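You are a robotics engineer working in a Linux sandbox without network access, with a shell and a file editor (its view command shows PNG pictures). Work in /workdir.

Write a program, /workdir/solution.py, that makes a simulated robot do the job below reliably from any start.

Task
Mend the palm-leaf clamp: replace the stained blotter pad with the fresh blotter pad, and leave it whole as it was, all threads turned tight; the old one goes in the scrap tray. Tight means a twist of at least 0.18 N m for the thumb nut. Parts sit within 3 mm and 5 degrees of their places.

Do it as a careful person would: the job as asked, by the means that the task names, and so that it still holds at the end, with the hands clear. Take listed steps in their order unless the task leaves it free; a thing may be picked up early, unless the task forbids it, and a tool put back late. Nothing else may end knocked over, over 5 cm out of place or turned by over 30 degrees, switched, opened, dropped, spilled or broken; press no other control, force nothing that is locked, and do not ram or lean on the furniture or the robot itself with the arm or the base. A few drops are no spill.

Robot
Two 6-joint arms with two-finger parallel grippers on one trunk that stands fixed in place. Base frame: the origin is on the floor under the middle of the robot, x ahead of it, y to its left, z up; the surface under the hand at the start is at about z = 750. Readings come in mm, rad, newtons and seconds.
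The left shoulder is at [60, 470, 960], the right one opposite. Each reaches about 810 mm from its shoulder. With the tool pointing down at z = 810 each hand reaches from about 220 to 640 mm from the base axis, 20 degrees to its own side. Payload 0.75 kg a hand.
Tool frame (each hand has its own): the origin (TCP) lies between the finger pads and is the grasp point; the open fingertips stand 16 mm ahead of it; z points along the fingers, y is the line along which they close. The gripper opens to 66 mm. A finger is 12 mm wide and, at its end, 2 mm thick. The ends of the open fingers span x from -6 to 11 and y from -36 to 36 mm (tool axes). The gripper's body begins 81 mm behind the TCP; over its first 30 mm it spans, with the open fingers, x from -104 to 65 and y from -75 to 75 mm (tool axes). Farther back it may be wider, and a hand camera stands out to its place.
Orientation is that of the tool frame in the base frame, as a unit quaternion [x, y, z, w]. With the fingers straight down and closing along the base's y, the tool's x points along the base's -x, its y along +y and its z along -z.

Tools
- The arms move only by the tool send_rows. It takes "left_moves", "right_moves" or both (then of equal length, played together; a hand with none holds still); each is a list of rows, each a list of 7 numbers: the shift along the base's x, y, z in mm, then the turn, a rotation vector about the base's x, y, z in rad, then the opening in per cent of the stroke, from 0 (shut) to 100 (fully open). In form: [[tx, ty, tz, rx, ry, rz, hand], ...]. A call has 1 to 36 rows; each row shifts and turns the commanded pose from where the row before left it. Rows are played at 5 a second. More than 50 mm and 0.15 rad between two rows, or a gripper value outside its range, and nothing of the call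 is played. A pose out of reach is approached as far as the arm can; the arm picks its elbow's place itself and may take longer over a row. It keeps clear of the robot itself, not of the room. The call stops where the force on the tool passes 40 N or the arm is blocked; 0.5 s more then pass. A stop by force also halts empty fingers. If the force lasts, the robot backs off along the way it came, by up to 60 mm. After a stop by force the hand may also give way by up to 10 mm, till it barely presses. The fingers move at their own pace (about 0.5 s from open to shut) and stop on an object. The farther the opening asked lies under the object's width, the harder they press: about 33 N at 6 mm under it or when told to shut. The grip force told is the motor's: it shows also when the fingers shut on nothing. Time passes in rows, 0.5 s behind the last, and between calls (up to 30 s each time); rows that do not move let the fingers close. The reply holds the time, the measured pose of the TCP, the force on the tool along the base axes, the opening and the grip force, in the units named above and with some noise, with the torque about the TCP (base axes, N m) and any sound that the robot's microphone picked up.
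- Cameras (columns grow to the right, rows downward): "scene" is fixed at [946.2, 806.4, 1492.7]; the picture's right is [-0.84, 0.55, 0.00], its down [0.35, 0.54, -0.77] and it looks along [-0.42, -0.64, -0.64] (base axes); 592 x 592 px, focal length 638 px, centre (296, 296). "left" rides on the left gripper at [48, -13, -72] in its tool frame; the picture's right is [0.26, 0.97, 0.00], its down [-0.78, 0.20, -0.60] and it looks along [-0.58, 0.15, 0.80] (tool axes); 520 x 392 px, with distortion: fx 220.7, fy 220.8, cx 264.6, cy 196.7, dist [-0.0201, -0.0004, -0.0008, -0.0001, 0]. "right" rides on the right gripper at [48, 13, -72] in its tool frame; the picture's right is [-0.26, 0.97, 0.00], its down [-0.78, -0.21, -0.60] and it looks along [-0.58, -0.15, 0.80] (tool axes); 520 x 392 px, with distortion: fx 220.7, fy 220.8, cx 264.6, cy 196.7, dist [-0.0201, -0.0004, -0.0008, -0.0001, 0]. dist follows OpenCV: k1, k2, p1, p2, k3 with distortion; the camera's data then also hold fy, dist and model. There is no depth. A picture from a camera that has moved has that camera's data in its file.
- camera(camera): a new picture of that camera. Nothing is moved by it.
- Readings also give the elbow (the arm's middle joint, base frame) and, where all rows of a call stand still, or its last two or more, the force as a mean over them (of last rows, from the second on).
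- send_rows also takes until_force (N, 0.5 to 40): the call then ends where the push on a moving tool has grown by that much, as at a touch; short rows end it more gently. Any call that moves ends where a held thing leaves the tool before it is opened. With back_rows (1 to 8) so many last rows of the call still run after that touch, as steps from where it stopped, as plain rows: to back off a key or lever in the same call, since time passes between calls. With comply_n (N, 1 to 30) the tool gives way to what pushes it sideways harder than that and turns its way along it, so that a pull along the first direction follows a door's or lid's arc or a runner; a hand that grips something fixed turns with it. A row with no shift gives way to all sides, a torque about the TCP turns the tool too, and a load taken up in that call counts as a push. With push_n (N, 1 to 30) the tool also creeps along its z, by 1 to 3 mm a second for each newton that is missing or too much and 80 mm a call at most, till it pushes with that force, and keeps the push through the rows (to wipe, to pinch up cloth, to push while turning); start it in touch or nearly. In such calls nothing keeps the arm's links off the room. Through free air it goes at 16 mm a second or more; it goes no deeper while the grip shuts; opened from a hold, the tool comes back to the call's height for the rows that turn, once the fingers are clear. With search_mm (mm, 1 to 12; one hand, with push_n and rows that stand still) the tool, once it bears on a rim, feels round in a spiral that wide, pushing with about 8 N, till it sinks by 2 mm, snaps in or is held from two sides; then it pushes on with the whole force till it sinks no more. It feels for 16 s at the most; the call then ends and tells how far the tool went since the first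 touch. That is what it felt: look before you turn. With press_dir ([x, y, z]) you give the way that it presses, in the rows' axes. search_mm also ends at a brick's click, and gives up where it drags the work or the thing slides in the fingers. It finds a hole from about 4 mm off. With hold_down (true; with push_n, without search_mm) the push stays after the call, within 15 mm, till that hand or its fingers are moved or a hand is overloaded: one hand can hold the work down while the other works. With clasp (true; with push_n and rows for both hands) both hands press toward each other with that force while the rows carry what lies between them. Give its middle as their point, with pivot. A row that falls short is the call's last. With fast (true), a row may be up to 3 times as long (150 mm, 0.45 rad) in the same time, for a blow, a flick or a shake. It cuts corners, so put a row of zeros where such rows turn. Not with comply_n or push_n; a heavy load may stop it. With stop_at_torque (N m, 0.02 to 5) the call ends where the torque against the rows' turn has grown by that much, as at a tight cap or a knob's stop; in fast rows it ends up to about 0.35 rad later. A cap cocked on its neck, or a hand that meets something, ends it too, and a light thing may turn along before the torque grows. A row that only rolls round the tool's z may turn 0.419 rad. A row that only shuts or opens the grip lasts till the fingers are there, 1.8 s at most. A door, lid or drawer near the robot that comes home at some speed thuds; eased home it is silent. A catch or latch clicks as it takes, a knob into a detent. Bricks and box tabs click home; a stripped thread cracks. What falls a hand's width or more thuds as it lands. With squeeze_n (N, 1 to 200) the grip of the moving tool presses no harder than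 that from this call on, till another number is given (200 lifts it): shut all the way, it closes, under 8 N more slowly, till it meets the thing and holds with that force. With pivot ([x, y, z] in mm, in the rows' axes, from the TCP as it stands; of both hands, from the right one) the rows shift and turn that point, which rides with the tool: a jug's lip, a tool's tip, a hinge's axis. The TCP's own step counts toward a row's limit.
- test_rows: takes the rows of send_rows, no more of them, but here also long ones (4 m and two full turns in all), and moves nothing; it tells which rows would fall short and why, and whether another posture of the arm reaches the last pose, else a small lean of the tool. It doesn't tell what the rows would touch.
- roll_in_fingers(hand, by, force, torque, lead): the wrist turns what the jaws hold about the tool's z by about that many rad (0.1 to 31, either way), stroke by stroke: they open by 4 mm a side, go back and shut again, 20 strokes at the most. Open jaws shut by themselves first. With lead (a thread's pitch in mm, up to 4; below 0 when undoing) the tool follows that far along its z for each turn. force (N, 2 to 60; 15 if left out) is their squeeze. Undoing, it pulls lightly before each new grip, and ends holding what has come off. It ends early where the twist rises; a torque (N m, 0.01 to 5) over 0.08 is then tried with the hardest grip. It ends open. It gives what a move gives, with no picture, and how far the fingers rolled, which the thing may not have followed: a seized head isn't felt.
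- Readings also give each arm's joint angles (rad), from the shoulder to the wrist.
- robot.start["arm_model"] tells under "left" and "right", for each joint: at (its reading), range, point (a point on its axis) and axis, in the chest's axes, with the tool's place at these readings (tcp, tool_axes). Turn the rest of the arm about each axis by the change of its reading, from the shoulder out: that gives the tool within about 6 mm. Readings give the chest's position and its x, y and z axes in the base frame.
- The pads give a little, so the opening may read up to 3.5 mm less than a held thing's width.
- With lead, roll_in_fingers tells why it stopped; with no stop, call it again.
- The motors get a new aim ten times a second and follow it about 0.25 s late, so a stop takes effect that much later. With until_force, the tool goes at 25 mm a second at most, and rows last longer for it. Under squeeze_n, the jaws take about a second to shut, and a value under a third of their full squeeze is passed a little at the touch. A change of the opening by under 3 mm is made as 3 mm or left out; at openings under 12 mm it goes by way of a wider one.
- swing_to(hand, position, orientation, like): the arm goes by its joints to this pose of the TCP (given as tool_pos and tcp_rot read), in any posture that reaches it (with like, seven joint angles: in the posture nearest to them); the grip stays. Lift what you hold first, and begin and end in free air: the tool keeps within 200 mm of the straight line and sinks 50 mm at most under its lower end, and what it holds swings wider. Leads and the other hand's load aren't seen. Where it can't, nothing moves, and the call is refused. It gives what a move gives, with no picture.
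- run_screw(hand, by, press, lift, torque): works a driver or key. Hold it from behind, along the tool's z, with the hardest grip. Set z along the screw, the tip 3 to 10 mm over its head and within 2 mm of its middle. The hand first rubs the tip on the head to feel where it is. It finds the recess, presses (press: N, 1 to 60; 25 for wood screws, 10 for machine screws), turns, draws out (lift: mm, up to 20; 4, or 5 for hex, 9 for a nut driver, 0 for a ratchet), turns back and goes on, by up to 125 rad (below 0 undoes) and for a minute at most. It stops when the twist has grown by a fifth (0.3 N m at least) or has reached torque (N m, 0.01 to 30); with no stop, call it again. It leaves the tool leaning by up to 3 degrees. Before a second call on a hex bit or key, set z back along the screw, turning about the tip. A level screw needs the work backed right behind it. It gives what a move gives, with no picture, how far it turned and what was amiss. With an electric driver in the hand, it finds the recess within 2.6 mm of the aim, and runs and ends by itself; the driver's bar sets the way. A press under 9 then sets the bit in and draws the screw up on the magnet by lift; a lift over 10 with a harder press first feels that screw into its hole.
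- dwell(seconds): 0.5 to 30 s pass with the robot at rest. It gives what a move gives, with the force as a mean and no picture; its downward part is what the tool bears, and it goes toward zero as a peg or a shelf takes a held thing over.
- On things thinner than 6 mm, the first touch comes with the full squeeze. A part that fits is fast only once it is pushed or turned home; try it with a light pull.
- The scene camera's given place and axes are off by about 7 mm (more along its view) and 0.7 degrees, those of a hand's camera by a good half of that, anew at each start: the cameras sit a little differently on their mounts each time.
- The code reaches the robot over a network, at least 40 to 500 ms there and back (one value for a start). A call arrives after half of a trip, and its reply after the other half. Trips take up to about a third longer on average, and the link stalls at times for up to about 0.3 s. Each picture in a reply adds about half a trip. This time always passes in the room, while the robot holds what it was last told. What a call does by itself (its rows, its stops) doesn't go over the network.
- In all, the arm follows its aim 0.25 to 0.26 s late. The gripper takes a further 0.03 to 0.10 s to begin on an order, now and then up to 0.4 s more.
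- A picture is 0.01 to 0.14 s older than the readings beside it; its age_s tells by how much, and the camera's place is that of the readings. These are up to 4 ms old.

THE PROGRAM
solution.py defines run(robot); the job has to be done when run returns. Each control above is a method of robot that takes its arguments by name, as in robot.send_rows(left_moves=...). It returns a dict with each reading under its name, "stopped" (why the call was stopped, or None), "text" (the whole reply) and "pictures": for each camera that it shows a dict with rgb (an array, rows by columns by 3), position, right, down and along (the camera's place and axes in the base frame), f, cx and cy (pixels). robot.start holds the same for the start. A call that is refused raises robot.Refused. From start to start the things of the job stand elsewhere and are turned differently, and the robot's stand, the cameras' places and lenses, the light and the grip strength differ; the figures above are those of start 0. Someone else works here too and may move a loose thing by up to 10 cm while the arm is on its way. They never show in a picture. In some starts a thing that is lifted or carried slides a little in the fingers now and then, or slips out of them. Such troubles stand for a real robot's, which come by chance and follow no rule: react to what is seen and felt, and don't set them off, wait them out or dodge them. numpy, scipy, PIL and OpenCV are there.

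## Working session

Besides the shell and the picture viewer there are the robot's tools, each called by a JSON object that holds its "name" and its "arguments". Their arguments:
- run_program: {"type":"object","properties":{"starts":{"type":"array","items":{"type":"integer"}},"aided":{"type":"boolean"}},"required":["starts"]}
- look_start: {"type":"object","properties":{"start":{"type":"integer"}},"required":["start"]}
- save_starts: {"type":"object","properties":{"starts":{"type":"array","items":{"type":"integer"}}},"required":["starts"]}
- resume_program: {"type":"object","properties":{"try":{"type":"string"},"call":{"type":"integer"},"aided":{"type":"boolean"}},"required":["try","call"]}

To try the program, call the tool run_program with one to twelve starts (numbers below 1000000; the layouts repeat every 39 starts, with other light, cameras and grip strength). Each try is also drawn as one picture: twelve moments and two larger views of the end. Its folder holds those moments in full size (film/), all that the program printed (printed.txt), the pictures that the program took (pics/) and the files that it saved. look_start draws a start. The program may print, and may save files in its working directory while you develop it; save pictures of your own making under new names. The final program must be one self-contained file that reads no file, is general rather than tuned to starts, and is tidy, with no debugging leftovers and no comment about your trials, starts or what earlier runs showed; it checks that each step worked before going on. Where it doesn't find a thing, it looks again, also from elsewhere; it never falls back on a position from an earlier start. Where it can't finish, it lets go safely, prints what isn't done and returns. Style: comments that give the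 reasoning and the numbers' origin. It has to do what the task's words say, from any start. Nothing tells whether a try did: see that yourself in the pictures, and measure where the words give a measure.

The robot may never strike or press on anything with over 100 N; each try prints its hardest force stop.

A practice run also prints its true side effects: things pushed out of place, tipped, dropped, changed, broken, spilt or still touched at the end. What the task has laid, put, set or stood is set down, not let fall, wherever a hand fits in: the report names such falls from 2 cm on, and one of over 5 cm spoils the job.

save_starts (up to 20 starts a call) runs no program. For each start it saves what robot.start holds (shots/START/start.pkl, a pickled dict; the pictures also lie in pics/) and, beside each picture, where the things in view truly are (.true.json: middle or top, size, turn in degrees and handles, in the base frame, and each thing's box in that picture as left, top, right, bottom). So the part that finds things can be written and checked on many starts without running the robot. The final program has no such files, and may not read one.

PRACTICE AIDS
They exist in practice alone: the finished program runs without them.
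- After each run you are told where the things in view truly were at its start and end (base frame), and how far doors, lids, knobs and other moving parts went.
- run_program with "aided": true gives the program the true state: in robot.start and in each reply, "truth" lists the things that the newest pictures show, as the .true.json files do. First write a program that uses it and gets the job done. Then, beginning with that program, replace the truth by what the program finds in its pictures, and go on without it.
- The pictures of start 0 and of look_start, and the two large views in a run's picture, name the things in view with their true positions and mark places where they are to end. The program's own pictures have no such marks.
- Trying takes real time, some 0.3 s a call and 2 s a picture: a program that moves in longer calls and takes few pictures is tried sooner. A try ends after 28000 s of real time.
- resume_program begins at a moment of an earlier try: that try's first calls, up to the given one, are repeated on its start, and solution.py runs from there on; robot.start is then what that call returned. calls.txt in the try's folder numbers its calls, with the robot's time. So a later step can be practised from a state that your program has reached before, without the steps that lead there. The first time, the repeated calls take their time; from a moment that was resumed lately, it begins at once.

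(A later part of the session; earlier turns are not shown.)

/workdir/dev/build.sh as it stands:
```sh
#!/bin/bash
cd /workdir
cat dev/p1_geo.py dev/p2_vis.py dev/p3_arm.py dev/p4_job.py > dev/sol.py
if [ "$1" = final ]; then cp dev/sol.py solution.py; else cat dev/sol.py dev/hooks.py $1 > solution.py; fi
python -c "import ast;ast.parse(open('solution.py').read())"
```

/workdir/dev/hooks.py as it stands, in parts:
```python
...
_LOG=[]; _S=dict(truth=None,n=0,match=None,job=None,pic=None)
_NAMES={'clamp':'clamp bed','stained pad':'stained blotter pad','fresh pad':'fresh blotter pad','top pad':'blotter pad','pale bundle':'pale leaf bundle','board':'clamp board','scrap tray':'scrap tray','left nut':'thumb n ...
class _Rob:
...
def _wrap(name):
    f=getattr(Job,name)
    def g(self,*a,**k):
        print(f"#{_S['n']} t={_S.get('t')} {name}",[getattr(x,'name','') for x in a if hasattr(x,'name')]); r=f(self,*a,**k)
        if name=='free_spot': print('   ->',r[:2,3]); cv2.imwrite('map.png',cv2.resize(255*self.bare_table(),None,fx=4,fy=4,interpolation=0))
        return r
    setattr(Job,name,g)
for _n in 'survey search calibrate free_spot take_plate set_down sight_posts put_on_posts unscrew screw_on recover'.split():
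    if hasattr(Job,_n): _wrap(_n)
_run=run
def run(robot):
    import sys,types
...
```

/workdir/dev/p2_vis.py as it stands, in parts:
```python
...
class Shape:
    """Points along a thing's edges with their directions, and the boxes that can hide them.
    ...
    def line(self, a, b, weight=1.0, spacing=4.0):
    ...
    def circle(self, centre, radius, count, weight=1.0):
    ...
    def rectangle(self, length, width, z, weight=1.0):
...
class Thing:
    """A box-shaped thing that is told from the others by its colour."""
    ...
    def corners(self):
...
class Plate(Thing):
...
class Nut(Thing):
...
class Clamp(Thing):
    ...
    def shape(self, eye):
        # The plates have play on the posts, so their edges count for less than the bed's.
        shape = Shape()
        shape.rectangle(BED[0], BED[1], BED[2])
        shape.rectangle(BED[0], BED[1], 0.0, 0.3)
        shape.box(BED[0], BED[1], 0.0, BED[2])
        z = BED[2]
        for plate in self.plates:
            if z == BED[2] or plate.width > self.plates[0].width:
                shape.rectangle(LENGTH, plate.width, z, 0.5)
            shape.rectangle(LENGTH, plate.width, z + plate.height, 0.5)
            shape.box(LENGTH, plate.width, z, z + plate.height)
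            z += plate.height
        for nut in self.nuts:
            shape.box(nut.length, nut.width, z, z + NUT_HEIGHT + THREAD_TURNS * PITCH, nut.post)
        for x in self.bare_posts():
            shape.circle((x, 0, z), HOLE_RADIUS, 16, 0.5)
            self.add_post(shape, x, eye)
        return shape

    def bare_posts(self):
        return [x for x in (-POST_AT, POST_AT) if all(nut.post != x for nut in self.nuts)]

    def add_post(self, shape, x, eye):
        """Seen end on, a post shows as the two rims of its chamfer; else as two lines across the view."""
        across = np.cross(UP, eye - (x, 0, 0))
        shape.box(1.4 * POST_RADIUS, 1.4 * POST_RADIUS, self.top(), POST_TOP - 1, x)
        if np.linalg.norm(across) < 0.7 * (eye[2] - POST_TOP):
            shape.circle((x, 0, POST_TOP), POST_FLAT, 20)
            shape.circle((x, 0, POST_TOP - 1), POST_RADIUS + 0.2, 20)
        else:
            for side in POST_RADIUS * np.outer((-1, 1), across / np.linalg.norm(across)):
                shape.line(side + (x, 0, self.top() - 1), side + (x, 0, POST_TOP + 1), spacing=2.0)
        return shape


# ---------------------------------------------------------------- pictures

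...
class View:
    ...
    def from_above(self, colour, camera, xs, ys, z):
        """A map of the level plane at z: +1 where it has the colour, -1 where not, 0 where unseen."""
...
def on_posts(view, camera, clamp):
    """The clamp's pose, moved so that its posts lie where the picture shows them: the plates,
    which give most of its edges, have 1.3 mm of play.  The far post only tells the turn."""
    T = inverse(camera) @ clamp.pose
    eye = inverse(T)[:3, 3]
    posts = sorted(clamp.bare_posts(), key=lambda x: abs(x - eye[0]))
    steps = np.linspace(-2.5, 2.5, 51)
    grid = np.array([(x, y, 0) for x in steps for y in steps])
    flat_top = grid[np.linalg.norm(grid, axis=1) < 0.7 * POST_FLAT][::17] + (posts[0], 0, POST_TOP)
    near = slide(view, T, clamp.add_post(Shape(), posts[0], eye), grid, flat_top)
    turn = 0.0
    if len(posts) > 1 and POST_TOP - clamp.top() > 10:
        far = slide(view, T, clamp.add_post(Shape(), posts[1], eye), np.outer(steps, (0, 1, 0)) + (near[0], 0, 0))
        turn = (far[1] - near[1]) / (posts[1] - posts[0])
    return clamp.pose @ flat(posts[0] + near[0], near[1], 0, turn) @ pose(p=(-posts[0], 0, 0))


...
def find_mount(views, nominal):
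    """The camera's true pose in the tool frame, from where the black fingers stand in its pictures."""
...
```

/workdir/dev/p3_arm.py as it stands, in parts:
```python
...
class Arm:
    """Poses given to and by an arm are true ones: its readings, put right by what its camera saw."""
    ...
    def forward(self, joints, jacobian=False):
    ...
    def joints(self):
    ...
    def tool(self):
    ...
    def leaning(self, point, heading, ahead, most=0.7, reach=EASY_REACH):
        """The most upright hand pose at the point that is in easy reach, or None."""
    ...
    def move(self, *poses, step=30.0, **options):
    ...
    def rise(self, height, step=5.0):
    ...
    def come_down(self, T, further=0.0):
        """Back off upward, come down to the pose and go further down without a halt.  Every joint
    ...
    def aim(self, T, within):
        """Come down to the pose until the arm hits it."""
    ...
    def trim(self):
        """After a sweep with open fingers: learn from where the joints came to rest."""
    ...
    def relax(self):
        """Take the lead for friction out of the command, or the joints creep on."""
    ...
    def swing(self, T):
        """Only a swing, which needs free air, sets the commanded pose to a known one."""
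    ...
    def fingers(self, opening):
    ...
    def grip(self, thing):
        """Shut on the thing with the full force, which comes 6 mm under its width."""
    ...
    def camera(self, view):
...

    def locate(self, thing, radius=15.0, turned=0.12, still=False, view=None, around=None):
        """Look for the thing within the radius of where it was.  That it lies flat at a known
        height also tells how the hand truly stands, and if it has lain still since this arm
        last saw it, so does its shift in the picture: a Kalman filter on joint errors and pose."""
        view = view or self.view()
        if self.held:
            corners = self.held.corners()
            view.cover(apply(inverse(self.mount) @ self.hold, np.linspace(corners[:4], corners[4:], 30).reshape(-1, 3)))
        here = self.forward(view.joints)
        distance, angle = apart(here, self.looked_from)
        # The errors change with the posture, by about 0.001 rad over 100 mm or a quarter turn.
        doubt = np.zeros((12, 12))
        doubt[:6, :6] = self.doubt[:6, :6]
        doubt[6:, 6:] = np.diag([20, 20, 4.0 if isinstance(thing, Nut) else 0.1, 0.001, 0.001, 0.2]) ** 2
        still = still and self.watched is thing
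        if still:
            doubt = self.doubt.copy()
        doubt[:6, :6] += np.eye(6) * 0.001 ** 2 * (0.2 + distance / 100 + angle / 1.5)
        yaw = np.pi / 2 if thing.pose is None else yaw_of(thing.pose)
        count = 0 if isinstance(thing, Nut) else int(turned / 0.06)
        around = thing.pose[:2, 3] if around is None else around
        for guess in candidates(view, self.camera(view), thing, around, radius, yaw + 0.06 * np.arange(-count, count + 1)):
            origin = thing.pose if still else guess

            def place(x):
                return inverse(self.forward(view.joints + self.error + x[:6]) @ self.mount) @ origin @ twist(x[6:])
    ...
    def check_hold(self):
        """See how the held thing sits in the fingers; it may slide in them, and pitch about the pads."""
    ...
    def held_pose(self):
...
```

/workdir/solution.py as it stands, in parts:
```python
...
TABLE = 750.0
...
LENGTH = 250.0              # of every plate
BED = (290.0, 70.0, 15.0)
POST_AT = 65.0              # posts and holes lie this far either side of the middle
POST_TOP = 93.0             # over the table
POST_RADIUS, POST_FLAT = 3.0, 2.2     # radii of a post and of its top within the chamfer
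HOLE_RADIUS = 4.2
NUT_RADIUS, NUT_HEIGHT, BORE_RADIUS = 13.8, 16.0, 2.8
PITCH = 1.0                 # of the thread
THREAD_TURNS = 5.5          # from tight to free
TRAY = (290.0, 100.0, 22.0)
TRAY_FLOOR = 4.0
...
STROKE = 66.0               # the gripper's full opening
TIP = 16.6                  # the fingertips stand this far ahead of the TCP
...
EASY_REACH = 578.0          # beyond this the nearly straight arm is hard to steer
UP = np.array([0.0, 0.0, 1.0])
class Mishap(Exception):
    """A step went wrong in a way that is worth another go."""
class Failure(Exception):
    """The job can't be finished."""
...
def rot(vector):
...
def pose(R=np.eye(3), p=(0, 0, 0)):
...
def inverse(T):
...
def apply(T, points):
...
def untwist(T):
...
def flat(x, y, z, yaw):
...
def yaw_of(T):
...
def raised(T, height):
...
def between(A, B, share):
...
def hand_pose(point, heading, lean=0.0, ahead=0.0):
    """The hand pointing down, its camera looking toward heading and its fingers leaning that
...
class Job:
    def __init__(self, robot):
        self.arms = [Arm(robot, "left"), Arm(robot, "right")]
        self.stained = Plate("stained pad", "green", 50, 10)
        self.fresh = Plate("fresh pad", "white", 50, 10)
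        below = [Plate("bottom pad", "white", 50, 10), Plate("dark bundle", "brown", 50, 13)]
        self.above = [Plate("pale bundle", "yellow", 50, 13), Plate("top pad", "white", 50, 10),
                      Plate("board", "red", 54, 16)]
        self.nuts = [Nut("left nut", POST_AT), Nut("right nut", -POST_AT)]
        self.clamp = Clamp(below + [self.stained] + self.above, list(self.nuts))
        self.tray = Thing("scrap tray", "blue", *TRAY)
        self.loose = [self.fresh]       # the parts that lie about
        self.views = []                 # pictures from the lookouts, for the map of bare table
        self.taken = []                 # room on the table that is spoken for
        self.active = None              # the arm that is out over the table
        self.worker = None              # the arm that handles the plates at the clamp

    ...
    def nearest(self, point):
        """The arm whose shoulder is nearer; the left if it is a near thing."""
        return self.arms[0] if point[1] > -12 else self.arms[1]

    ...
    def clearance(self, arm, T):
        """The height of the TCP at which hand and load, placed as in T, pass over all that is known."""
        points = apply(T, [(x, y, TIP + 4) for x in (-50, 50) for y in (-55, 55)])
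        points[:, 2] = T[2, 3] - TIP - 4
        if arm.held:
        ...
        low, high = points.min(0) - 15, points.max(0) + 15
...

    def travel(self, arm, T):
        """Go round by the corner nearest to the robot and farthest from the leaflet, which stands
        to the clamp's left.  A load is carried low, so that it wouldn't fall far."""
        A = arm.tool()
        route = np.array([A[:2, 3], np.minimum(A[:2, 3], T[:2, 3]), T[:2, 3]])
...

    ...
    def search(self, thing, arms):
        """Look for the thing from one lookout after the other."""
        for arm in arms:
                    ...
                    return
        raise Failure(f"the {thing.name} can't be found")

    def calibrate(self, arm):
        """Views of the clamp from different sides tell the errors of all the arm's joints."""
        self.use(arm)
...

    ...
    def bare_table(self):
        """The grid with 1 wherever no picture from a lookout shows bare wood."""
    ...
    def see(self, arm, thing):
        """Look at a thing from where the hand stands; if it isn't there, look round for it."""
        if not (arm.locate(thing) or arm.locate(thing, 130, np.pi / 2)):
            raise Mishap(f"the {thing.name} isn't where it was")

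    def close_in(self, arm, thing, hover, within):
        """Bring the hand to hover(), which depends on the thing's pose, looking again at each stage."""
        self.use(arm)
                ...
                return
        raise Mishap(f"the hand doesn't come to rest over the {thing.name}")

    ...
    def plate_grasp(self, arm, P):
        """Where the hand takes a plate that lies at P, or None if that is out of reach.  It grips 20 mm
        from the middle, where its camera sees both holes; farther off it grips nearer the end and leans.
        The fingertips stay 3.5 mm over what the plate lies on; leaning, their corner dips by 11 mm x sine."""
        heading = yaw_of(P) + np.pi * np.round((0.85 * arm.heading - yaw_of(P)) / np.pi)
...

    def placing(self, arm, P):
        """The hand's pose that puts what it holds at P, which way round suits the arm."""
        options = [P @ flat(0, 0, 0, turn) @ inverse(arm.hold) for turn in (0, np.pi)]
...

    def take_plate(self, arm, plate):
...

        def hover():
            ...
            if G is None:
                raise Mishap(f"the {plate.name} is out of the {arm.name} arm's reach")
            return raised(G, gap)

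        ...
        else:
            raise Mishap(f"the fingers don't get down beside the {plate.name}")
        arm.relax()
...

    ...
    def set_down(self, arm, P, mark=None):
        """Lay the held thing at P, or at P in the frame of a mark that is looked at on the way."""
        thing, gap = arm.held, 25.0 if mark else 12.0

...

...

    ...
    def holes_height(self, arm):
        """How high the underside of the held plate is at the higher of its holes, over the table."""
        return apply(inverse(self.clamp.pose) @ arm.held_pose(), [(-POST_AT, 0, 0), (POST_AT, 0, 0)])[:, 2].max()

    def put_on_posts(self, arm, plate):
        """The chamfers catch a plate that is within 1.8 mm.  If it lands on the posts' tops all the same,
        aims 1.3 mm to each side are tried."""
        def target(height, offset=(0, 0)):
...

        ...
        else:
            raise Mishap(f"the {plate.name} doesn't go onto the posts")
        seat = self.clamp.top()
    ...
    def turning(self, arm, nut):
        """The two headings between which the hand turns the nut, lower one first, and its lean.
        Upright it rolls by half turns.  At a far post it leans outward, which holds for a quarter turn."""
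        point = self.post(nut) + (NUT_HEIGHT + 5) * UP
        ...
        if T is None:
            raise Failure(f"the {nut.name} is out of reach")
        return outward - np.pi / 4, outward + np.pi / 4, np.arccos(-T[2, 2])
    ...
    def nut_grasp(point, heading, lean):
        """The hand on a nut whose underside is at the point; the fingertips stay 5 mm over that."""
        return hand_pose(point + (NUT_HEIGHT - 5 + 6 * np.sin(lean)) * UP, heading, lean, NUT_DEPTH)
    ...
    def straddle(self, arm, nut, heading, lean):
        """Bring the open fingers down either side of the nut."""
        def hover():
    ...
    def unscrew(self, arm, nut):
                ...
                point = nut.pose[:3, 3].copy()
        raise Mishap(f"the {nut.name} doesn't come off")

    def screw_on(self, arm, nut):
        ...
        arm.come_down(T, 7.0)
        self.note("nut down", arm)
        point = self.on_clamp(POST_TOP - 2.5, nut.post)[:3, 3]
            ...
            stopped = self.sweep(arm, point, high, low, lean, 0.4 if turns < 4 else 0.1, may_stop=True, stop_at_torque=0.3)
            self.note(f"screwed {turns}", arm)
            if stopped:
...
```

View /workdir/v/a.png

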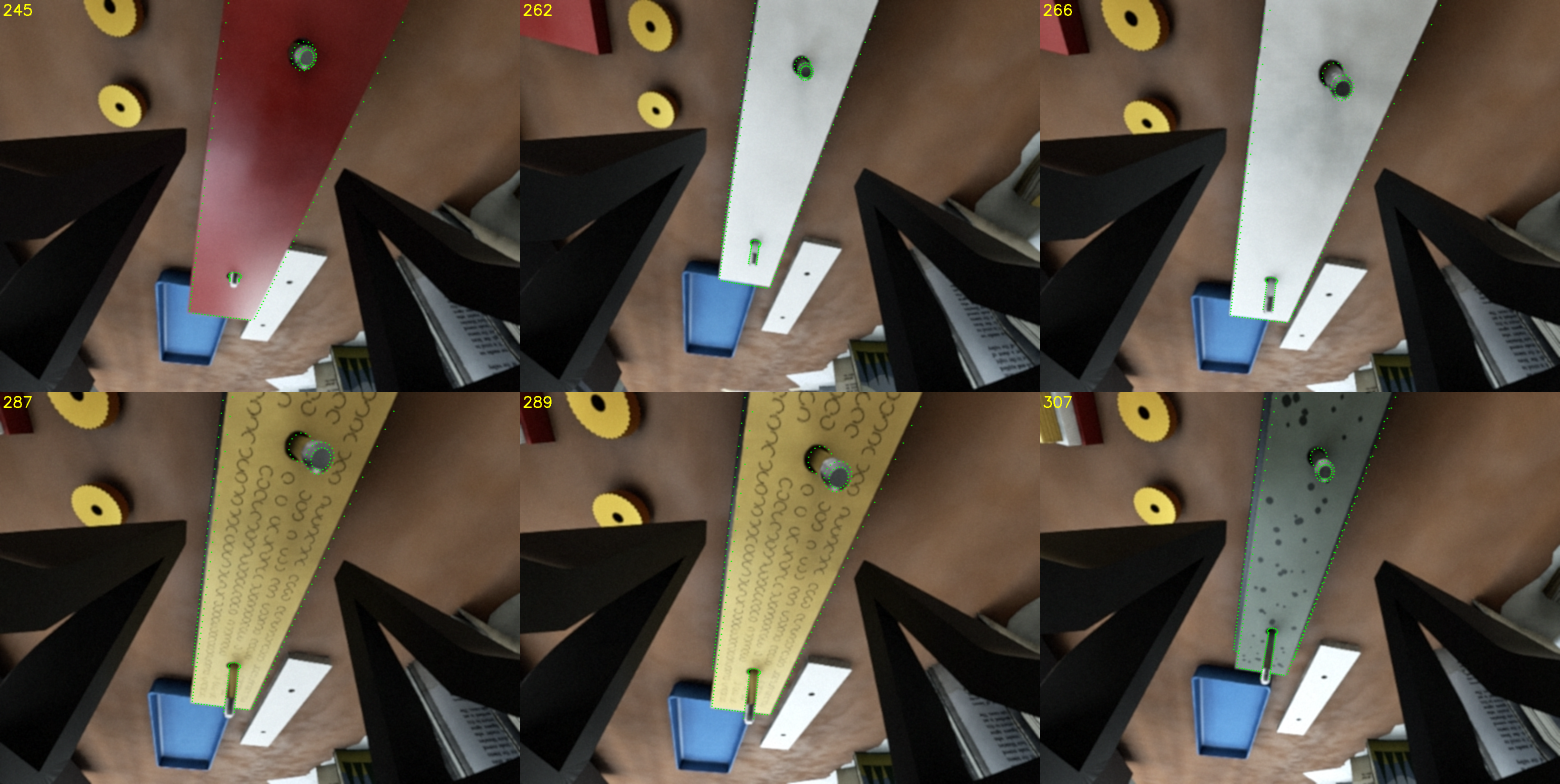

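```bash
cd /workdir && python - <<'E'
s=open('dev/p2_vis.py').read()
a=s.index("        for x in self.bare_posts():\n            shape.circle"); b=s.index("# ---------------------------------------------------------------- pictures")
s=s[:a]+'''        for x in self.bare_posts():
            shape.circle((x, 0, z), HOLE_RADIUS, 24)
            shape.box(1.7 * POST_RADIUS, 1.7 * POST_RADIUS, z, POST_TOP, x)
        return shape

    def bare_posts(self):
        return [x for x in (-POST_AT, POST_AT) if all(nut.post != x for nut in self.nuts)]

    def post_shape(self, x, eye):
        """Seen end on, a post shows as the two rims of its chamfer; else as two lines across the view."""
        shape, across = Shape(), np.cross(UP, eye - (x, 0, 0))
        if np.linalg.norm(across) < eye[2] - POST_TOP:
            shape.circle((x, 0, POST_TOP), POST_FLAT, 20)
            shape.circle((x, 0, POST_TOP - 1), POST_RADIUS + 0.2, 20)
        else:
            for side in POST_RADIUS * np.outer((-1, 1), across / np.linalg.norm(across)):
                shape.line(side + (x, 0, self.top() - 1), side + (x, 0, POST_TOP + 1), spacing=2.0)
        return shape


'''+s[b:]
s=s.replace("clamp.add_post(Shape(), posts[0], eye)","clamp.post_shape(posts[0], eye)").replace("clamp.add_post(Shape(), posts[1], eye)","clamp.post_shape(posts[1], eye)")
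s=s.replace("steps = np.linspace(-2.5, 2.5, 51)","steps = np.linspace(-3, 3, 61)")
s=s.replace("        # The plates have play on the posts, so their edges count for less than the bed's.\n","        # The plates have play on the posts; the top one's edges are the surest to be seen.\n")
s=s.replace("shape.rectangle(LENGTH, plate.width, z + plate.height, 0.5)","shape.rectangle(LENGTH, plate.width, z + plate.height, 1.0 if plate is self.plates[-1] else 0.4)")
s=s.replace("shape.rectangle(LENGTH, plate.width, z, 0.5)","shape.rectangle(LENGTH, plate.width, z, 0.4)")
s=s.replace("shape.rectangle(BED[0], BED[1], BED[2])\n        shape.rectangle(BED[0], BED[1], 0.0, 0.3)","shape.rectangle(BED[0], BED[1], BED[2], 0.4)\n        shape.rectangle(BED[0], BED[1], 0.0, 0.2)")
open('dev/p2_vis.py','w').write(s)

s=open('dev/p3_arm.py').read()
s=s.replace("def locate(self, thing, radius=15.0, turned=0.12, still=False, view=None, around=None):","def locate(self, thing, radius=15.0, turned=0.12, still=False, view=None, around=None):")
s=s.replace('''        still = still and self.watched is thing
        if still:
            doubt = self.doubt.copy()
''','''        if still and self.watched is thing:
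            doubt = self.doubt.copy()
        elif still:     # the other arm saw it, and this one takes over that arm's measure of the table
            doubt[6:, 6:] = np.diag([2, 2, 0.1, 0.001, 0.001, 0.01]) ** 2
''')
s=s.replace('''height also tells how the hand truly stands, and if it has lain still since this arm
        last saw it, so does''','''height also tells how the hand truly stands, and if it has lain still since it was
        last seen, so does''')
open('dev/p3_arm.py','w').write(s)
E
cat > dev/p4_job.py <<'E'

# ---------------------------------------------------------------- the job

# Where a hand looks round from (x, y toward its own side, lean); high enough to pass over the leaflet.
LOOKOUTS = [(330, 130, 0.26), (250, 60, 0.0), (250, 280, 0.0), (420, 200, 0.26), (340, 300, 0.26), (330, 20, 0.26)]
LOOKOUT_HEIGHT = TABLE + 290
# The table in front of the robot, as a grid on which free room is sought.
GRID_X, GRID_Y = np.arange(150, 600, 5.0), np.arange(-450, 455, 5.0)
NUT_DEPTH = 11.0        # a nut is turned about the point this far ahead of the TCP, 5 mm under its top
TRIES = 6               # of each step


class Job:
    def __init__(self, robot):
        self.arms = [Arm(robot, "left"), Arm(robot, "right")]
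        self.stained = Plate("stained pad", "green", 50, 10)
        self.fresh = Plate("fresh pad", "white", 50, 10)
        below = [Plate("bottom pad", "white", 50, 10), Plate("dark bundle", "brown", 50, 13)]
        above = [Plate("pale bundle", "yellow", 50, 13), Plate("top pad", "white", 50, 10),
                 Plate("board", "red", 54, 16)]
        self.nuts = [Nut("left nut", POST_AT), Nut("right nut", -POST_AT)]
        self.clamp = Clamp(below + [self.stained] + above, list(self.nuts))
        self.tray = Thing("scrap tray", "blue", *TRAY)
        self.loose = [self.fresh]       # the parts that lie about
        self.pile = []                  # those of them that lie on each other, from the table up
        self.blocked = None             # the grid, with 1 where the table isn't bare
        self.active = None              # the arm that is out over the table
        self.worker = None              # the arm that handles the plates at the clamp
        self.steps = [("find the clamp, the tray and the fresh pad", self.survey)]
        self.steps += [(f"take the {nut.name} off", self.take_nut_off, nut) for nut in self.nuts]
        self.steps += [(f"take the {plate.name} off", self.pile_up, plate) for plate in above[::-1]]
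        self.steps += [("put the stained pad into the scrap tray", self.scrap, self.stained)]
        self.steps += [(f"put the {plate.name} on", self.put_plate_on, plate) for plate in [self.fresh] + above]
        self.steps += [(f"screw the {nut.name} tight", self.put_nut_on, nut) for nut in self.nuts]
        self.steps += [("check the clamp", self.check)]

    # ---- getting about

    def nearest(self, point):
        """The arm whose shoulder is nearer; the left if it is a near thing."""
        return self.arms[0] if point[1] > -12 else self.arms[1]

    def other(self, arm):
        return self.arms[arm is self.arms[0]]

    def park(self, arm):
        self.travel(arm, hand_pose((230, 330 * arm.side, TABLE + 240), arm.heading / 2))

    def clearance(self, arm, T):
        """The height of the TCP at which hand and load, placed as in T, pass over all that is known."""
        points = apply(T, [(x, y, TIP + 4) for x in (-50, 50) for y in (-55, 55)])
        points[:, 2] = T[2, 3] - TIP - 4
        if arm.held:
            points = np.vstack([points, apply(T @ arm.hold, arm.held.corners())])
        low, high = points.min(0) - 15, points.max(0) + 15
        top = TABLE + 15
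        for thing in [self.clamp, self.tray] + self.loose:
            if thing.pose is not None:
                box = apply(thing.pose, thing.corners())
                if np.all(box.min(0)[:2] < high[:2]) and np.all(box.max(0)[:2] > low[:2]):
                    top = max(top, box[:, 2].max())
        return top + T[2, 3] - low[2]

    def travel(self, arm, T):
        """Go round by the corner nearest to the robot and farthest from the leaflet, which stands
        to the clamp's left.  A load is carried low, so that it wouldn't fall far.  Only one arm
        is out at a time; the other waits high up on its own side."""
        if self.active not in (None, arm):
            self.park(self.active)
        self.active = arm
        A = arm.tool()
        route = np.array([A[:2, 3], np.minimum(A[:2, 3], T[:2, 3]), T[:2, 3]])
        marks = np.r_[0, np.cumsum(np.linalg.norm(np.diff(route, axis=0), axis=1) + 1e-6)]
        poses = []
        for share in np.linspace(0, 1, int(marks[-1] / 25) + 2):
            poses.append(between(A, T, share))
            poses[-1][:2, 3] = [np.interp(share * marks[-1], marks, route[:, k]) for k in (0, 1)]
        needed = [self.clearance(arm, P) for P in poses]
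        for k, P in enumerate(poses):
            P[2, 3] = max(needed[max(k - 2, 0):k + 3]) if arm.held else max(*needed, A[2, 3], T[2, 3])
        poses[0][2, 3] = max(poses[0][2, 3], A[2, 3])
        if arm.adrift:
            arm.move(raised(poses[0], 10), learn=0.0)
            arm.swing(raised(poses[0], 10))
        arm.move(*poses, T)

    def lookout(self, arm, x, y, lean):
        self.travel(arm, hand_pose((x, y * arm.side, LOOKOUT_HEIGHT), 0.0, lean))
        return arm.view()

    # ---- finding things

    def search(self, thing, arms):
        """Look for the thing from one lookout after the other."""
        for arm in arms:
            spots = LOOKOUTS
            if thing.pose is not None:
                spots = sorted(spots, key=lambda s: np.hypot(s[0] + 400 * s[2] - thing.pose[0, 3],
                                                             s[1] * arm.side - thing.pose[1, 3]))
            for x, y, lean in spots:
                view = self.lookout(arm, x, y, lean)
                if arm.locate(thing, 250, np.pi / 2, view=view, around=(x + 50 + 300 * lean, y * arm.side)):
                    return
        raise Failure(f"the {thing.name} can't be found")

    def calibrate(self, arm):
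        """Views of the clamp from different sides tell the errors of all the arm's joints."""
        for k, (back, aside, height, heading) in enumerate([(60, 30, 210, 0.0), (70, 70, 170, 0.7), (0, 60, 165, 1.0)]):
            point = self.clamp.pose[:3, 3] + (-back, min(aside, 30) if arm.side > 0 else -aside - 30, height)
            self.travel(arm, hand_pose(point, heading * arm.heading))
            arm.locate(self.clamp, 60, 0.2, still=k > 0)

    def survey(self):
        for arm in self.arms:
            first = arm.view(arm.robot.start["pictures"][arm.name])
            arm.swing(hand_pose((260, 250 * arm.side, LOOKOUT_HEIGHT), 0.0, 0.1))
            arm.mount = find_mount([first, arm.view()], arm.given_mount)
        self.search(self.clamp, self.arms)
        self.worker = self.nearest(self.clamp.pose[:3, 3])
        self.calibrate(self.worker)
        views = [(self.worker, self.lookout(self.worker, *spot)) for spot in LOOKOUTS[1:3]]
        helper, measured = self.other(self.worker), self.clamp.pose
        for spot in (LOOKOUTS[5], LOOKOUTS[1], LOOKOUTS[0]):
            views.append((helper, self.lookout(helper, *spot)))
            helper.locate(self.clamp, 80, 0.25, still=True, view=views[-1][1])
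        self.clamp.pose = measured
        for thing in (self.tray, self.fresh):
            self.search(thing, self.arms[::-1])
        bare = np.max([view.from_above("wood", arm.camera(view), GRID_X, GRID_Y, TABLE) for arm, view in views], 0)
        blocked = cv2.morphologyEx((bare <= 0).astype("u1"), cv2.MORPH_OPEN, np.ones((2, 2)))    # knots and glints
        # The robot's own stand is tall, and the hand widens upward: keep 20 mm more from the near side.
        self.blocked = cv2.dilate(blocked, np.ones((1, 5)), anchor=(4, 0))

    def free_spot(self, thing, wish, arms, reserved=()):
        """Room for the thing and the fingers: nearest to the wish (from the clamp's middle), in easy
        reach of these arms, and so far in front of the clamp that the gripper's body clears it."""
        x, y = np.meshgrid(GRID_X, GRID_Y)
        half = np.array([thing.width, thing.length]) / 2
        crowding = cv2.blur(self.blocked.astype("f4"), tuple(2 * ((half + (22, 12)) // 5).astype(int) + 1))
        wish = self.clamp.pose[:2, 3] + wish
        cost = np.hypot(x - wish[0], y - wish[1]) + 1e5 * crowding
        boxes = [apply(other.pose, other.corners())[:, :2] for other in self.loose + [self.tray] if other is not thing]
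        for P in reserved:      # a plate with more room round it, and the fingers at its middle
            boxes += [P[:2, 3] + np.outer((-1, 1), size) for size in ((31, 131), (45, 32))]
        for box in boxes:
            low, high = box.min(0) - half - (8, 18), box.max(0) + half + (8, 18)
            cost[(x > low[0]) & (x < high[0]) & (y > low[1]) & (y < high[1])] += 2e3
        cost[x > self.clamp.pose[0, 3] - 92] = np.inf
        for arm in arms:
            reach = np.hypot(x - arm.shoulder[0], y - arm.shoulder[1])
            cost[(reach > EASY_REACH - 15) | (reach < 260)] = np.inf
        best = np.unravel_index(cost.argmin(), cost.shape)
        if cost[best] > 1900:
            raise Failure(f"there is no room on the table for the {thing.name}")
        return flat(x[best], y[best], TABLE, np.pi / 2)

    def passing_spot(self, plate):
        """Where both arms reach."""
        return self.free_spot(plate, (-165, -45 * self.worker.side - self.clamp.pose[1, 3]), self.arms)

    def pile_spot(self, plate):
        return self.free_spot(plate, (-165, 100 * self.worker.side), [self.worker], [self.passing_spot(plate)])

    def see(self, arm, thing):
        """Look at a thing from where the hand stands; if it isn't there, look round for it."""
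        if not (arm.locate(thing) or arm.locate(thing, 130, np.pi / 2)):
            raise Mishap(f"the {thing.name} isn't where it was")

    def close_in(self, arm, thing, hover, within):
        """Bring the hand to hover(), which depends on the thing's pose, looking again at each stage."""
        for attempt in range(6):
            near = attempt > 0 and np.linalg.norm(arm.tool()[:2, 3] - hover()[:2, 3]) < 15
            if near:
                arm.aim(hover(), within)
            else:
                self.travel(arm, raised(hover(), 45))
            self.see(arm, thing)
            miss = arm.tool()[:3, 3] - hover()[:3, 3]
            if near and np.hypot(*miss[:2]) < 2 * within and abs(miss[2]) < 2.5:
                return
        raise Mishap(f"the hand doesn't come to rest over the {thing.name}")

    # ---- plates

    def on_clamp(self, height, along=0.0):
        return self.clamp.pose @ pose(p=(along, 0, height))

    def plate_grasp(self, arm, P):
        """Where the hand takes a plate that lies at P, or None if that is out of reach.  It grips 20 mm
        from the middle, where its camera sees both holes; farther off it grips nearer the end and leans.
        The fingertips stay 3.5 mm over what the plate lies on; leaning, their corner dips by 9 mm x sine."""
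        heading = yaw_of(P) + np.pi * np.round((0.85 * arm.heading - yaw_of(P)) / np.pi)
        for offset, most, reach in [(20, 0, 588), (20, 0.3, 580), (40, 0.5, 580), (60, 0.6, 585), (85, 0.7, 592)]:
            point = P[:3, 3] - offset * np.array([np.cos(heading), np.sin(heading), 0])
            G = arm.leaning(point + 3.5 * UP, heading, TIP, most, reach)
            if G is not None:
                return raised(G, 9 * np.hypot(*G[:2, 2]))
        return None

    def placing(self, arm, P):
        """The hand's pose that puts what it holds at P, which way round suits the arm."""
        options = [P @ flat(0, 0, 0, turn) @ inverse(arm.hold) for turn in (0, np.pi)]
        return max(options, key=lambda T: arm.side * T[1, 0])

    def take_plate(self, arm, plate):
        stacked = plate in self.clamp.plates
        gap = plate.height + 1.0        # hovering so, the fingertips are 4.5 mm over the plate

        def hover():
            G = self.plate_grasp(arm, self.on_clamp(self.clamp.top() - plate.height) if stacked else plate.pose)
            if G is None:
                raise Mishap(f"the {plate.name} is out of the {arm.name} arm's reach")
            return raised(G, gap)

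        self.close_in(arm, self.clamp if stacked else plate, hover, 1.0)
        for _ in range(3):
            if abs(arm.come_down(hover(), gap)[2]) < 1.8:
                break
            arm.aim(hover(), 1.0)
        else:
            raise Mishap(f"the fingers don't get down beside the {plate.name}")
        arm.relax()
        arm.grip(plate)
        if stacked:
            plate.pose = self.on_clamp(self.clamp.top() - plate.height)
        self.lift(arm, plate, TABLE + POST_TOP + 16 - plate.pose[2, 3] if stacked else 25)

    def lift(self, arm, thing, height):
        for group in (self.clamp.plates, self.clamp.nuts, self.loose, self.pile):
            if thing in group:
                group.remove(thing)
        arm.held, arm.hold = thing, inverse(arm.tool()) @ thing.pose
        arm.hold[1, 3] = 0.0        # the fingers centre it
        arm.rise(height)
        arm.check_hold()

    def let_go(self, arm):
        thing, P = arm.held, arm.held_pose()
        arm.relax()
        arm.fingers(thing.width + 16)
        arm.held = None
        arm.rise(45, 10.0)
        arm.fingers(STROKE)
        return P

    def set_down(self, arm, P, mark=None):
        """Lay the held thing at P, or at P in the frame of a mark that is looked at on the way."""
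        thing, gap = arm.held, 25.0 if mark else 12.0

        def hover():
            return raised(self.placing(arm, P if mark is None else mark.pose @ P), gap)

        self.travel(arm, raised(hover(), 15))
        arm.check_hold()
        if mark:
            self.close_in(arm, mark, hover, 1.0)
        else:
            arm.aim(hover(), 1.5)
        arm.come_down(hover(), gap + 1.0)
        thing.rest = (P if mark is None else mark.pose @ P)[2, 3]
        P = self.let_go(arm)
        thing.pose = flat(P[0, 3], P[1, 3], thing.rest, yaw_of(P))
        self.loose.append(thing)
        self.see(arm, thing)

    def bring_near(self, arm, plate):
        """A plate that this arm can't take with an upright hand is passed to it by the other arm."""
        other = self.other(arm)
        if arm.held is plate:
            return
        if other.held is not plate:
            P = self.clamp.pose if plate in self.clamp.plates else plate.pose
            G = self.plate_grasp(arm, P)
            if (G is not None and G[2, 2] < -0.9999) or self.nearest(P[:3, 3]) is arm:
                return
            self.take_plate(other, plate)
        self.set_down(other, self.passing_spot(plate))

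    def fetch(self, arm, plate):
        self.bring_near(arm, plate)
        if arm.held is not plate:
            self.take_plate(arm, plate)

    def sight_posts(self, arm, hover):
        """What the hand holds hides the posts, so they are sighted beforehand, from the very pose in
        which it will be put on.  Gives the arm's joint errors as they are there."""
        last = None
        for attempt in range(5):
            if attempt == 0:
                self.travel(arm, raised(hover(), 30))
            else:
                arm.move(raised(hover(), 8), hover(), step=8.0)
            view = arm.view()
            if not arm.locate(self.clamp, view=view):
                self.see(arm, self.clamp)
                continue
            self.clamp.pose = on_posts(view, arm.camera(view), self.clamp)
            read = arm.forward(view.joints) @ inverse(arm.forward(view.joints + arm.error)) @ self.clamp.pose
            posts = apply(read, [(x, 0, POST_TOP) for x in self.clamp.bare_posts()])
            if last is not None and np.abs(posts - last)[:, :2].max() < 1.0:
                return arm.error.copy()
            last = posts
        raise Mishap("the posts aren't seen clearly")

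    def holes_height(self, arm):
        """How high the underside of the held plate is at the higher of its holes, over the table."""
        return apply(inverse(self.clamp.pose) @ arm.held_pose(), [(-POST_AT, 0, 0), (POST_AT, 0, 0)])[:, 2].max()

    def put_on_posts(self, arm, plate):
        """The chamfers catch a plate that is within 1.8 mm.  If it lands on the posts' tops all the same,
        aims 1.3 mm to each side are tried."""
        def target(height, offset=(0, 0)):
            return self.placing(arm, self.on_clamp(height) @ pose(p=(*offset, 0)))

        self.travel(arm, target(POST_TOP + 20))
        ring = [(1.3 * np.cos(a), 1.3 * np.sin(a)) for a in 2 * np.pi / 3 * np.array([0, 1, 2, 0.5, 1.5, 2.5])]
        for offset in [(0, 0), (0, 0)] + ring:
            arm.check_hold()
            arm.aim(target(POST_TOP + 4, offset), 0.5)
            arm.come_down(target(POST_TOP + 4, offset), 10.0)
            arm.check_hold()
            if self.holes_height(arm) < POST_TOP - 2.5:
                break
            arm.rise(18)
        else:
            raise Mishap(f"the {plate.name} doesn't go onto the posts")
        seat = self.clamp.top()
        for extra in (1.0, 5.0):
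            arm.move(target(seat - extra, offset), step=4.0, learn=0.0)
            arm.check_hold()
            if self.holes_height(arm) < seat + 4:
                break
        self.let_go(arm)
        self.clamp.plates.append(plate)
        self.see(arm, self.clamp)

    # ---- nuts

    def post(self, nut):
        return self.on_clamp(self.clamp.top(), nut.post)[:3, 3]

    def turning(self, arm, nut):
        """The two headings between which the hand turns the nut, lower one first, and its lean.
        Upright it rolls by half turns.  At a far post it leans outward, which holds for a quarter turn."""
        point = self.post(nut) + (NUT_HEIGHT + 5) * UP
        if arm.leaning(point, arm.heading, NUT_DEPTH, 0.0) is not None:
            return arm.heading - np.pi / 2, arm.heading + np.pi / 2, 0.0
        outward = np.arctan2(*(point - arm.shoulder)[1::-1])
        T = arm.leaning(point, outward + np.pi / 4, NUT_DEPTH, 0.6, EASY_REACH + 4)
        if T is None:
            raise Failure(f"the {nut.name} is out of reach")
        return outward - np.pi / 4, outward + np.pi / 4, np.arccos(-T[2, 2])

    @staticmethod
    def nut_grasp(point, heading, lean):
        """The hand on a nut whose underside is at the point; the fingertips stay 5 mm over that."""
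        return hand_pose(point + (NUT_HEIGHT - 5 + 6 * np.sin(lean)) * UP, heading, lean, NUT_DEPTH)

    def sweep(self, arm, point, start, end, lean, step=0.4, **options):
        count = int(abs(end - start) / min(step, 0.13 if lean else step)) + 1
        return arm.sweep([self.nut_grasp(point, heading, lean) for heading in np.linspace(start, end, count + 1)], **options)

    def straddle(self, arm, nut, heading, lean):
        """Bring the open fingers down either side of the nut."""
        def hover():
            return raised(self.nut_grasp(nut.pose[:3, 3], heading, lean), 6)

        self.close_in(arm, nut, hover, 0.7)
        arm.come_down(hover(), 6)
        arm.relax()

    def unscrew(self, arm, nut):
        low, high, lean = self.turning(arm, nut)
        nut.pose = pose(p=self.post(nut))
        nut.rest = nut.pose[2, 3]
        self.straddle(arm, nut, low, lean)
        point, turns, due = nut.pose[:3, 3].copy(), 0.0, THREAD_TURNS + 0.49
        while turns < THREAD_TURNS + 4:
            arm.grip(nut)
            self.sweep(arm, point, low, high, lean)
            turns += (high - low) / (2 * np.pi)
            point[2] = min(point[2] + PITCH * (high - low) / (2 * np.pi), nut.rest + THREAD_TURNS * PITCH)
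            if turns > due:
                before = arm.tool()[2, 3]
                arm.rise(8, 3.0)
                if arm.tool()[2, 3] - before > 4.5:
                    nut.pose = pose(p=point + (arm.tool()[2, 3] - before) * UP)
                    return self.lift(arm, nut, 12)
                due = turns + 0.99
            arm.fingers(nut.width + 22)
            self.sweep(arm, point, high, low, lean)
            arm.trim()
            if round(turns, 2) % 1 == 0 and arm.locate(nut):
                point = nut.pose[:3, 3].copy()
        raise Mishap(f"the {nut.name} doesn't come off")

    def screw_on(self, arm, nut):
        low, high, lean = self.turning(arm, nut)

        def over_post():
            return self.nut_grasp(self.on_clamp(POST_TOP + 4, nut.post)[:3, 3], high, lean)

        error = self.sight_posts(arm, over_post)
        self.straddle(arm, nut, arm.heading, lean)
        arm.grip(nut)
        self.lift(arm, nut, 25)
        arm.error = error
        self.travel(arm, raised(over_post(), 15))
        arm.check_hold()
        T = over_post()
        T[:3, 3] += self.on_clamp(POST_TOP + 4, nut.post)[:3, 3] - (T @ arm.hold)[:3, 3]
        arm.aim(T, 0.5)
        arm.come_down(T, 7.0)
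        self.note("nut down", arm)
        point = self.on_clamp(POST_TOP - 2.5, nut.post)[:3, 3]
        turns = 0.0
        while turns < THREAD_TURNS + 3:
            stopped = self.sweep(arm, point, high, low, lean, 0.4 if turns < 4 else 0.1, may_stop=True, stop_at_torque=0.3)
            self.note(f"screwed {turns}", arm)
            if stopped:
                break
            turns += (high - low) / (2 * np.pi)
            point[2] = max(point[2] - PITCH * (high - low) / (2 * np.pi), self.post(nut)[2])
            arm.fingers(nut.width + 22)
            arm.held = None
            self.sweep(arm, point, low, high, lean)
            arm.trim()
            nut.pose, nut.rest = pose(p=point), point[2]
            if round(turns, 2) % 1 == 0 and arm.locate(nut):
                point = nut.pose[:3, 3].copy()
            arm.grip(nut)
        arm.fingers(STROKE)
        arm.held = None
        self.clamp.nuts.append(nut)
        arm.rise(25)

    def note(self, text, arm):
        pass

    # ---- the steps; each goes on from wherever a mishap has left things

    def take_nut_off(self, nut):
        arm = self.nearest(self.post(nut))
        if nut in self.clamp.nuts:
            self.unscrew(arm, nut)
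        if arm.held is nut:
            lanes = [self.passing_spot(self.fresh), self.pile_spot(self.fresh)]
            spot = self.free_spot(nut, (-100, 60 * arm.side), [arm], lanes)
            spot[:3, :3] = rot((arm.heading - yaw_of(arm.tool()) + np.pi + yaw_of(arm.held_pose())) * UP)
            self.set_down(arm, spot)

    def pile_up(self, plate):
        self.fetch(self.worker, plate)
        top = self.pile[-1] if self.pile else None
        self.set_down(self.worker, raised(top.pose, top.height) if top else self.pile_spot(plate))
        self.pile.append(plate)

    def scrap(self, plate):
        arm = self.nearest(self.tray.pose[:3, 3])
        self.fetch(arm, plate)
        self.set_down(arm, pose(p=(0, 0, TRAY_FLOOR)), self.tray)

    def put_plate_on(self, plate):
        arm = self.worker
        self.bring_near(arm, plate)
        if arm.held is not plate:
            error = self.sight_posts(arm, lambda: self.plate_grasp(arm, self.on_clamp(POST_TOP + 4)))
            self.take_plate(arm, plate)
            arm.error = error
        self.put_on_posts(arm, plate)

    def put_nut_on(self, nut):
        self.screw_on(self.nearest(self.post(nut)), nut)

    def check(self):
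        self.park(self.active)

    def attempt(self, step, *things):
        step(*things)

    def work(self):
        while self.steps:
            self.attempt(*self.steps[0][1:])
            self.steps.pop(0)


def run(robot):
    Job(robot).work()
E
python - <<'E'
h=open('/workdir/dev/hooks.py').read()
h=h.replace("if name=='free_spot': print('   ->',r[:2,3]); cv2.imwrite('map.png',cv2.resize(255*self.bare_table(),None,fx=4,fy=4,interpolation=0))",
"if name=='survey': cv2.imwrite('map.png',cv2.resize(255*self.blocked,None,fx=4,fy=4,interpolation=0))")
h=h.replace("calibrate free_spot take_plate","calibrate take_plate")
h=h.replace("_run=run\n",'''_att=Job.attempt
def attempt(self,step,*things):
    print(f"=== #{_S['n']} t={_S.get('t')} STEP",self.steps[0][0]); _pk.dump((self,_S['n']),open(f"ck_{_S['n']}.pkl",'wb')); _att(self,step,*things)
Job.attempt=attempt
for _n in 'survey calibrate'.split(): getattr(Job,_n).__name__=_n
_op=on_posts
def on_posts(view,camera,clamp):
    P=_op(view,camera,clamp); print('     posts',(untwist(inverse(clamp.pose)@P)[[0,1,5]]*[1,1,57.3]).round(2),P[:2,3].round(1),round(np.degrees(yaw_of(P)),2)); return P
_CK=None
def _run(robot,orig=run):
    if _CK is None: return orig(robot)
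    import base64,zlib
    job,_S['n']=_pk.loads(zlib.decompress(base64.b64decode(_CK)))
    for a in job.arms: a.robot=robot
    _patch(job); job.work()
def _patch(job): pass
''')
h=h.replace("    setattr(Job,name,g)","    g.__name__=name; setattr(Job,name,g)")
h=h.replace("for _n in 'survey calibrate'.split(): getattr(Job,_n).__name__=_n\n","")
open('/workdir/dev/hooks.py','w').write(h)
open('/workdir/dev/res.sh','w').write('''#!/bin/bash
# res.sh RUN N [extra.py]: solution.py that goes on from checkpoint ck_N.pkl of that run
cd /workdir
python - <<P > /tmp/ck.py
import glob,zlib,base64
f=glob.glob('/workdir/runs/$1*/ck_$2.pkl')[0]
print('_CK='+repr(base64.b64encode(zlib.compress(open(f,'rb').read())).decode()))
P
[ -n "$3" ] && cat $3 >> /tmp/ck.py
dev/build.sh /tmp/ck.py
''')
E
chmod +x dev/res.sh; dev/build.sh; python dev/rp.py 017 3 1.0 245 262 266 287 289 307; python dev/rp.py 017 | grep -v nut
```

```text
245 locate clamp True [(130, 0.9)] [402.5  62.2 750. ] 90.2
   posts [ 0.1 -1.3  0. ] [403.81  62.29]
262 locate clamp True [(170, 0.96)] [402.9  62.3 750. ] 90.2
   posts [-0.4  -0.95 -0.13] [403.89  61.85]
266 locate clamp True [(151, 0.94)] [402.7  62.1 750. ] 90.3
   posts [-0.6  -1.15 -0.22] [403.83  61.53]
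287 locate clamp True [(162, 0.96)] [400.8  63.2 750. ] 90.2
   posts [-0.1  -1.45 -0.13] [402.3   63.06]
289 locate clamp True [(165, 0.95)] [400.5  63.2 750. ] 90.2
   posts [-0.1  -1.4  -0.09] [401.95  63.11]
307 locate clamp True [(187, 0.92)] [399.6  63.5 750. ] 90.3
   posts [-0.1  -1.4  -0.09] [400.98  63.45]
6 locate scrap tray True [(269, 0.94)] [ 360.8 -279.9  750. ] 88.7
8 locate fresh pad True [(205, 0.98)] [ 475.7 -180.7  750. ] 87.8
13 locate clamp True [(541, 0.96)] [403.8  63.  750. ] 90.6
19 locate clamp True [(479, 0.97)] [403.4  61.6 750. ] 90.5
21 locate clamp True [(488, 0.93)] [403.8  59.2 750. ] 89.6
23 locate clamp True [(120, 0.93)] [405.5  64.  750. ] 90.5
241 locate clamp True [(138, 0.95)] [402.3  62.8 750. ] 90.2
245 locate clamp True [(130, 0.9)] [402.5  62.2 750. ] 90.2
250 hold board True [(110, 0.93)] [402.5  63.3 856.3] 90.3
252 hold board True [(113, 0.99)] [246.6 214.4 781.2] 90.1
260 locate board True [(126, 1.0)] [243.  219.3 750. ] 89.9
262 locate clamp True [(170, 0.96)] [402.9  62.3 750. ] 90.2
266 locate clamp True [(151, 0.94)] [402.7  62.1 750. ] 90.3
271 hold top pad True [(109, 0.92)] [402.   63.1 856.4] 90.2
273 hold top pad True [(119, 1.0)] [245.6 211.2 800.4] 90.2
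282 locate top pad True [(125, 0.98)] [241.8 221.6 766. ] 89.8
284 locate clamp True [(175, 0.96)] [400.9  63.  750. ] 90.1
287 locate clamp True [(162, 0.96)] [400.8  63.2 750. ] 90.2
289 locate clamp True [(165, 0.95)] [400.5  63.2 750. ] 90.2
294 hold pale bundle True [(116, 1.0)] [400.7  64.6 855.9] 90.2
296 hold pale bundle True [(116, 1.0)] [243.3 217.  810.2] 89.5
305 locate pale bundle True [(126, 0.99)] [239.1 225.  776. ] 89.5
307 locate clamp True [(187, 0.92)] [399.6  63.5 750. ] 90.3
308 locate clamp True [(184, 0.91)] [399.3  63.3 750. ] 90.3
```

{"name": "run_program", "arguments": {"starts": [0], "aided": true}}

```text
start 0: the program crashed; ended at 700 s after 325 calls; force stops 0; side effects: pl pad wet is still touched; picture: runs/018_start0/film.png
truly, at the start (base frame, mm): blotter pad middle [410.0, 65.0, 770.0], turned -90.0 degrees; dark leaf bundle middle [410.0, 65.0, 781.0], turned -90.0 degrees; fresh blotter pad middle [494.0, -174.0, 755.0], turned -91.0 degrees; pale leaf bundle middle [410.0, 65.0, 804.0], turned -90.0 degrees; blotter pad middle [410.0, 65.0, 816.0], turned -90.0 degrees; clamp board middle [410.0, 65.0, 829.0], turned -90.0 degrees; thumb nut middle [410.0, 130.0, 845.0], turned -90.0 degrees; thumb nut middle [410.0, 0.0, 845.0], turned -90.0 degrees; stained blotter pad middle [410.0, 65.0, 793.0], turned -90.0 degrees; scrap top [380.0, -275.0, 754.0], turned -90.0 degrees; clamp bed middle [410.0, 65.0, 797.0], turned -90.0 degrees; leaflet middle [428.0, 453.0, 883.0], turned -91.0 degrees; scrap tray middle [380.0, -275.0, 761.0], turned -90.0 degrees; fanned book middle [680.0, -12.0, 853.0], turned -71.0 degrees; toppled book middle [718.0, 175.0, 765.0], turned -174.0 degrees
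truly, at the end (base frame, mm): blotter pad middle [409.0, 66.0, 770.0], turned -90.0 degrees; dark leaf bundle middle [409.0, 66.0, 781.0], turned -90.0 degrees; fresh blotter pad middle [494.0, -174.0, 755.0], turned -91.0 degrees; pale leaf bundle middle [249.0, 234.0, 782.0], turned -90.0 degrees; blotter pad middle [248.0, 235.0, 771.0], turned -90.0 degrees; clamp board middle [249.0, 233.0, 758.0], turned -90.0 degrees; thumb nut middle [311.0, 127.0, 758.0], turned 157.0 degrees; thumb nut middle [316.0, 82.0, 758.0], turned -158.0 degrees; stained blotter pad middle [380.0, -273.0, 830.0], turned -90.0 degrees; scrap top [380.0, -275.0, 754.0], turned -90.0 degrees; scrap tray middle [380.0, -275.0, 761.0], turned -90.0 degrees; leaflet middle [428.0, 453.0, 883.0], turned -91.0 degrees; fanned book middle [710.0, -352.0, 865.0], turned -53.0 degrees; clamp bed middle [410.0, 66.0, 797.0], turned -90.0 degrees; fanned book middle [680.0, -12.0, 853.0], turned -71.0 degrees; fanned book middle [768.0, -414.0, 863.0], turned 145.0 degrees
] [ 0.  -0.3 -0.3] at [257.  -45.4 778.5] tilt [0.4 0.3] true [261.0, -43.0, 778.0] -91.0 0
#320 t=691.4 set_down ['right', 'scrap tray']
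  #322 hold stained pad [(107, 0.9)] gap 49.2 moved [ 0. -0.  0.] [-0.3 -0.   0. ] at [ 374.5 -273.9  798.3] tilt [-0.1  0.1] true [377.0, -274.0, 799.0] -90.0 0
  #324 see r scrap tray  [] FAIL [ 375.4 -273.5  750. ] 90.3 true [380.0, -275.0, 761.0] -90.0 0 err [ 0.82 -0.03 -0.1  -1.4   0.57 -2.5 ] 0.0s
  #325 see r scrap tray  [] FAIL [ 375.4 -273.5  750. ] 90.3 true [380.0, -275.0, 761.0] -90.0 0 err [ 0.82 -0.03 -0.1  -1.4   0.57 -2.5 ] 0.2s
END 698.5
Traceback (most recent call last):
  File "solution.py", line 1367, in run
    try: _run(_Rob(robot))
         ~~~~^^^^^^^^^^^^^
  File "solution.py", line 1357, in _run
    if _CK is None: return orig(robot)
                           ~~~~^^^^^^^
  File "solution.py", line 1274, in run
    Job(robot).work()
    ~~~~~~~~~~~~~~~^^
  File "solution.py", line 1269, in work
    self.attempt(*self.steps[0][1:])
    ~~~~~~~~~~~~^^^^^^^^^^^^^^^^^^^^
  File "solution.py", line 1350, in attempt
    print(f"=== #{_S['n']} t={_S.get('t')} STEP",self.steps[0][0]); _pk.dump((self,_S['n']),open(f"ck_{_S['n']}.pkl",'wb')); _att(self,step,*things)
                                                                                                                             ~~~~^^^^^^^^^^^^^^^^^^^
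  File "solution.py", line 1265, in attempt
    step(*things)
    ~~~~^^^^^^^^^
  File "solution.py", line 1247, in scrap
    self.set_down(arm, pose(p=(0, 0, TRAY_FLOOR)), self.tray)
    ~~~~~~~~~~~~~^^^^^^^^^^^^^^^^^^^^^^^^^^^^^^^^^^^^^^^^^^^^
  File "solution.py", line 1342, in g
    print(f"#{_S['n']} t={_S.get('t')} {name}",[getattr(x,'name','') for x in a if hasattr(x,'name')]); r=f(self,*a,**k)
                                                                                                          ~^^^^^^^^^^^^^
  File "solution.py", line 1042, in set_down
    self.close_in(arm, mark, hover, 1.0)
    ~~~~~~~~~~~~~^^^^^^^^^^^^^^^^^^^^^^^
  File "solution.py", line 963, in close_in
    self.see(arm, thing)
    ~~~~~~~~^^^^^^^^^^^^
  File "solution.py", line 953, in see
    raise Mishap(f"the {thing.name} isn't where it was")
<run_path>.Mishap: the scrap tray isn't where it was
```

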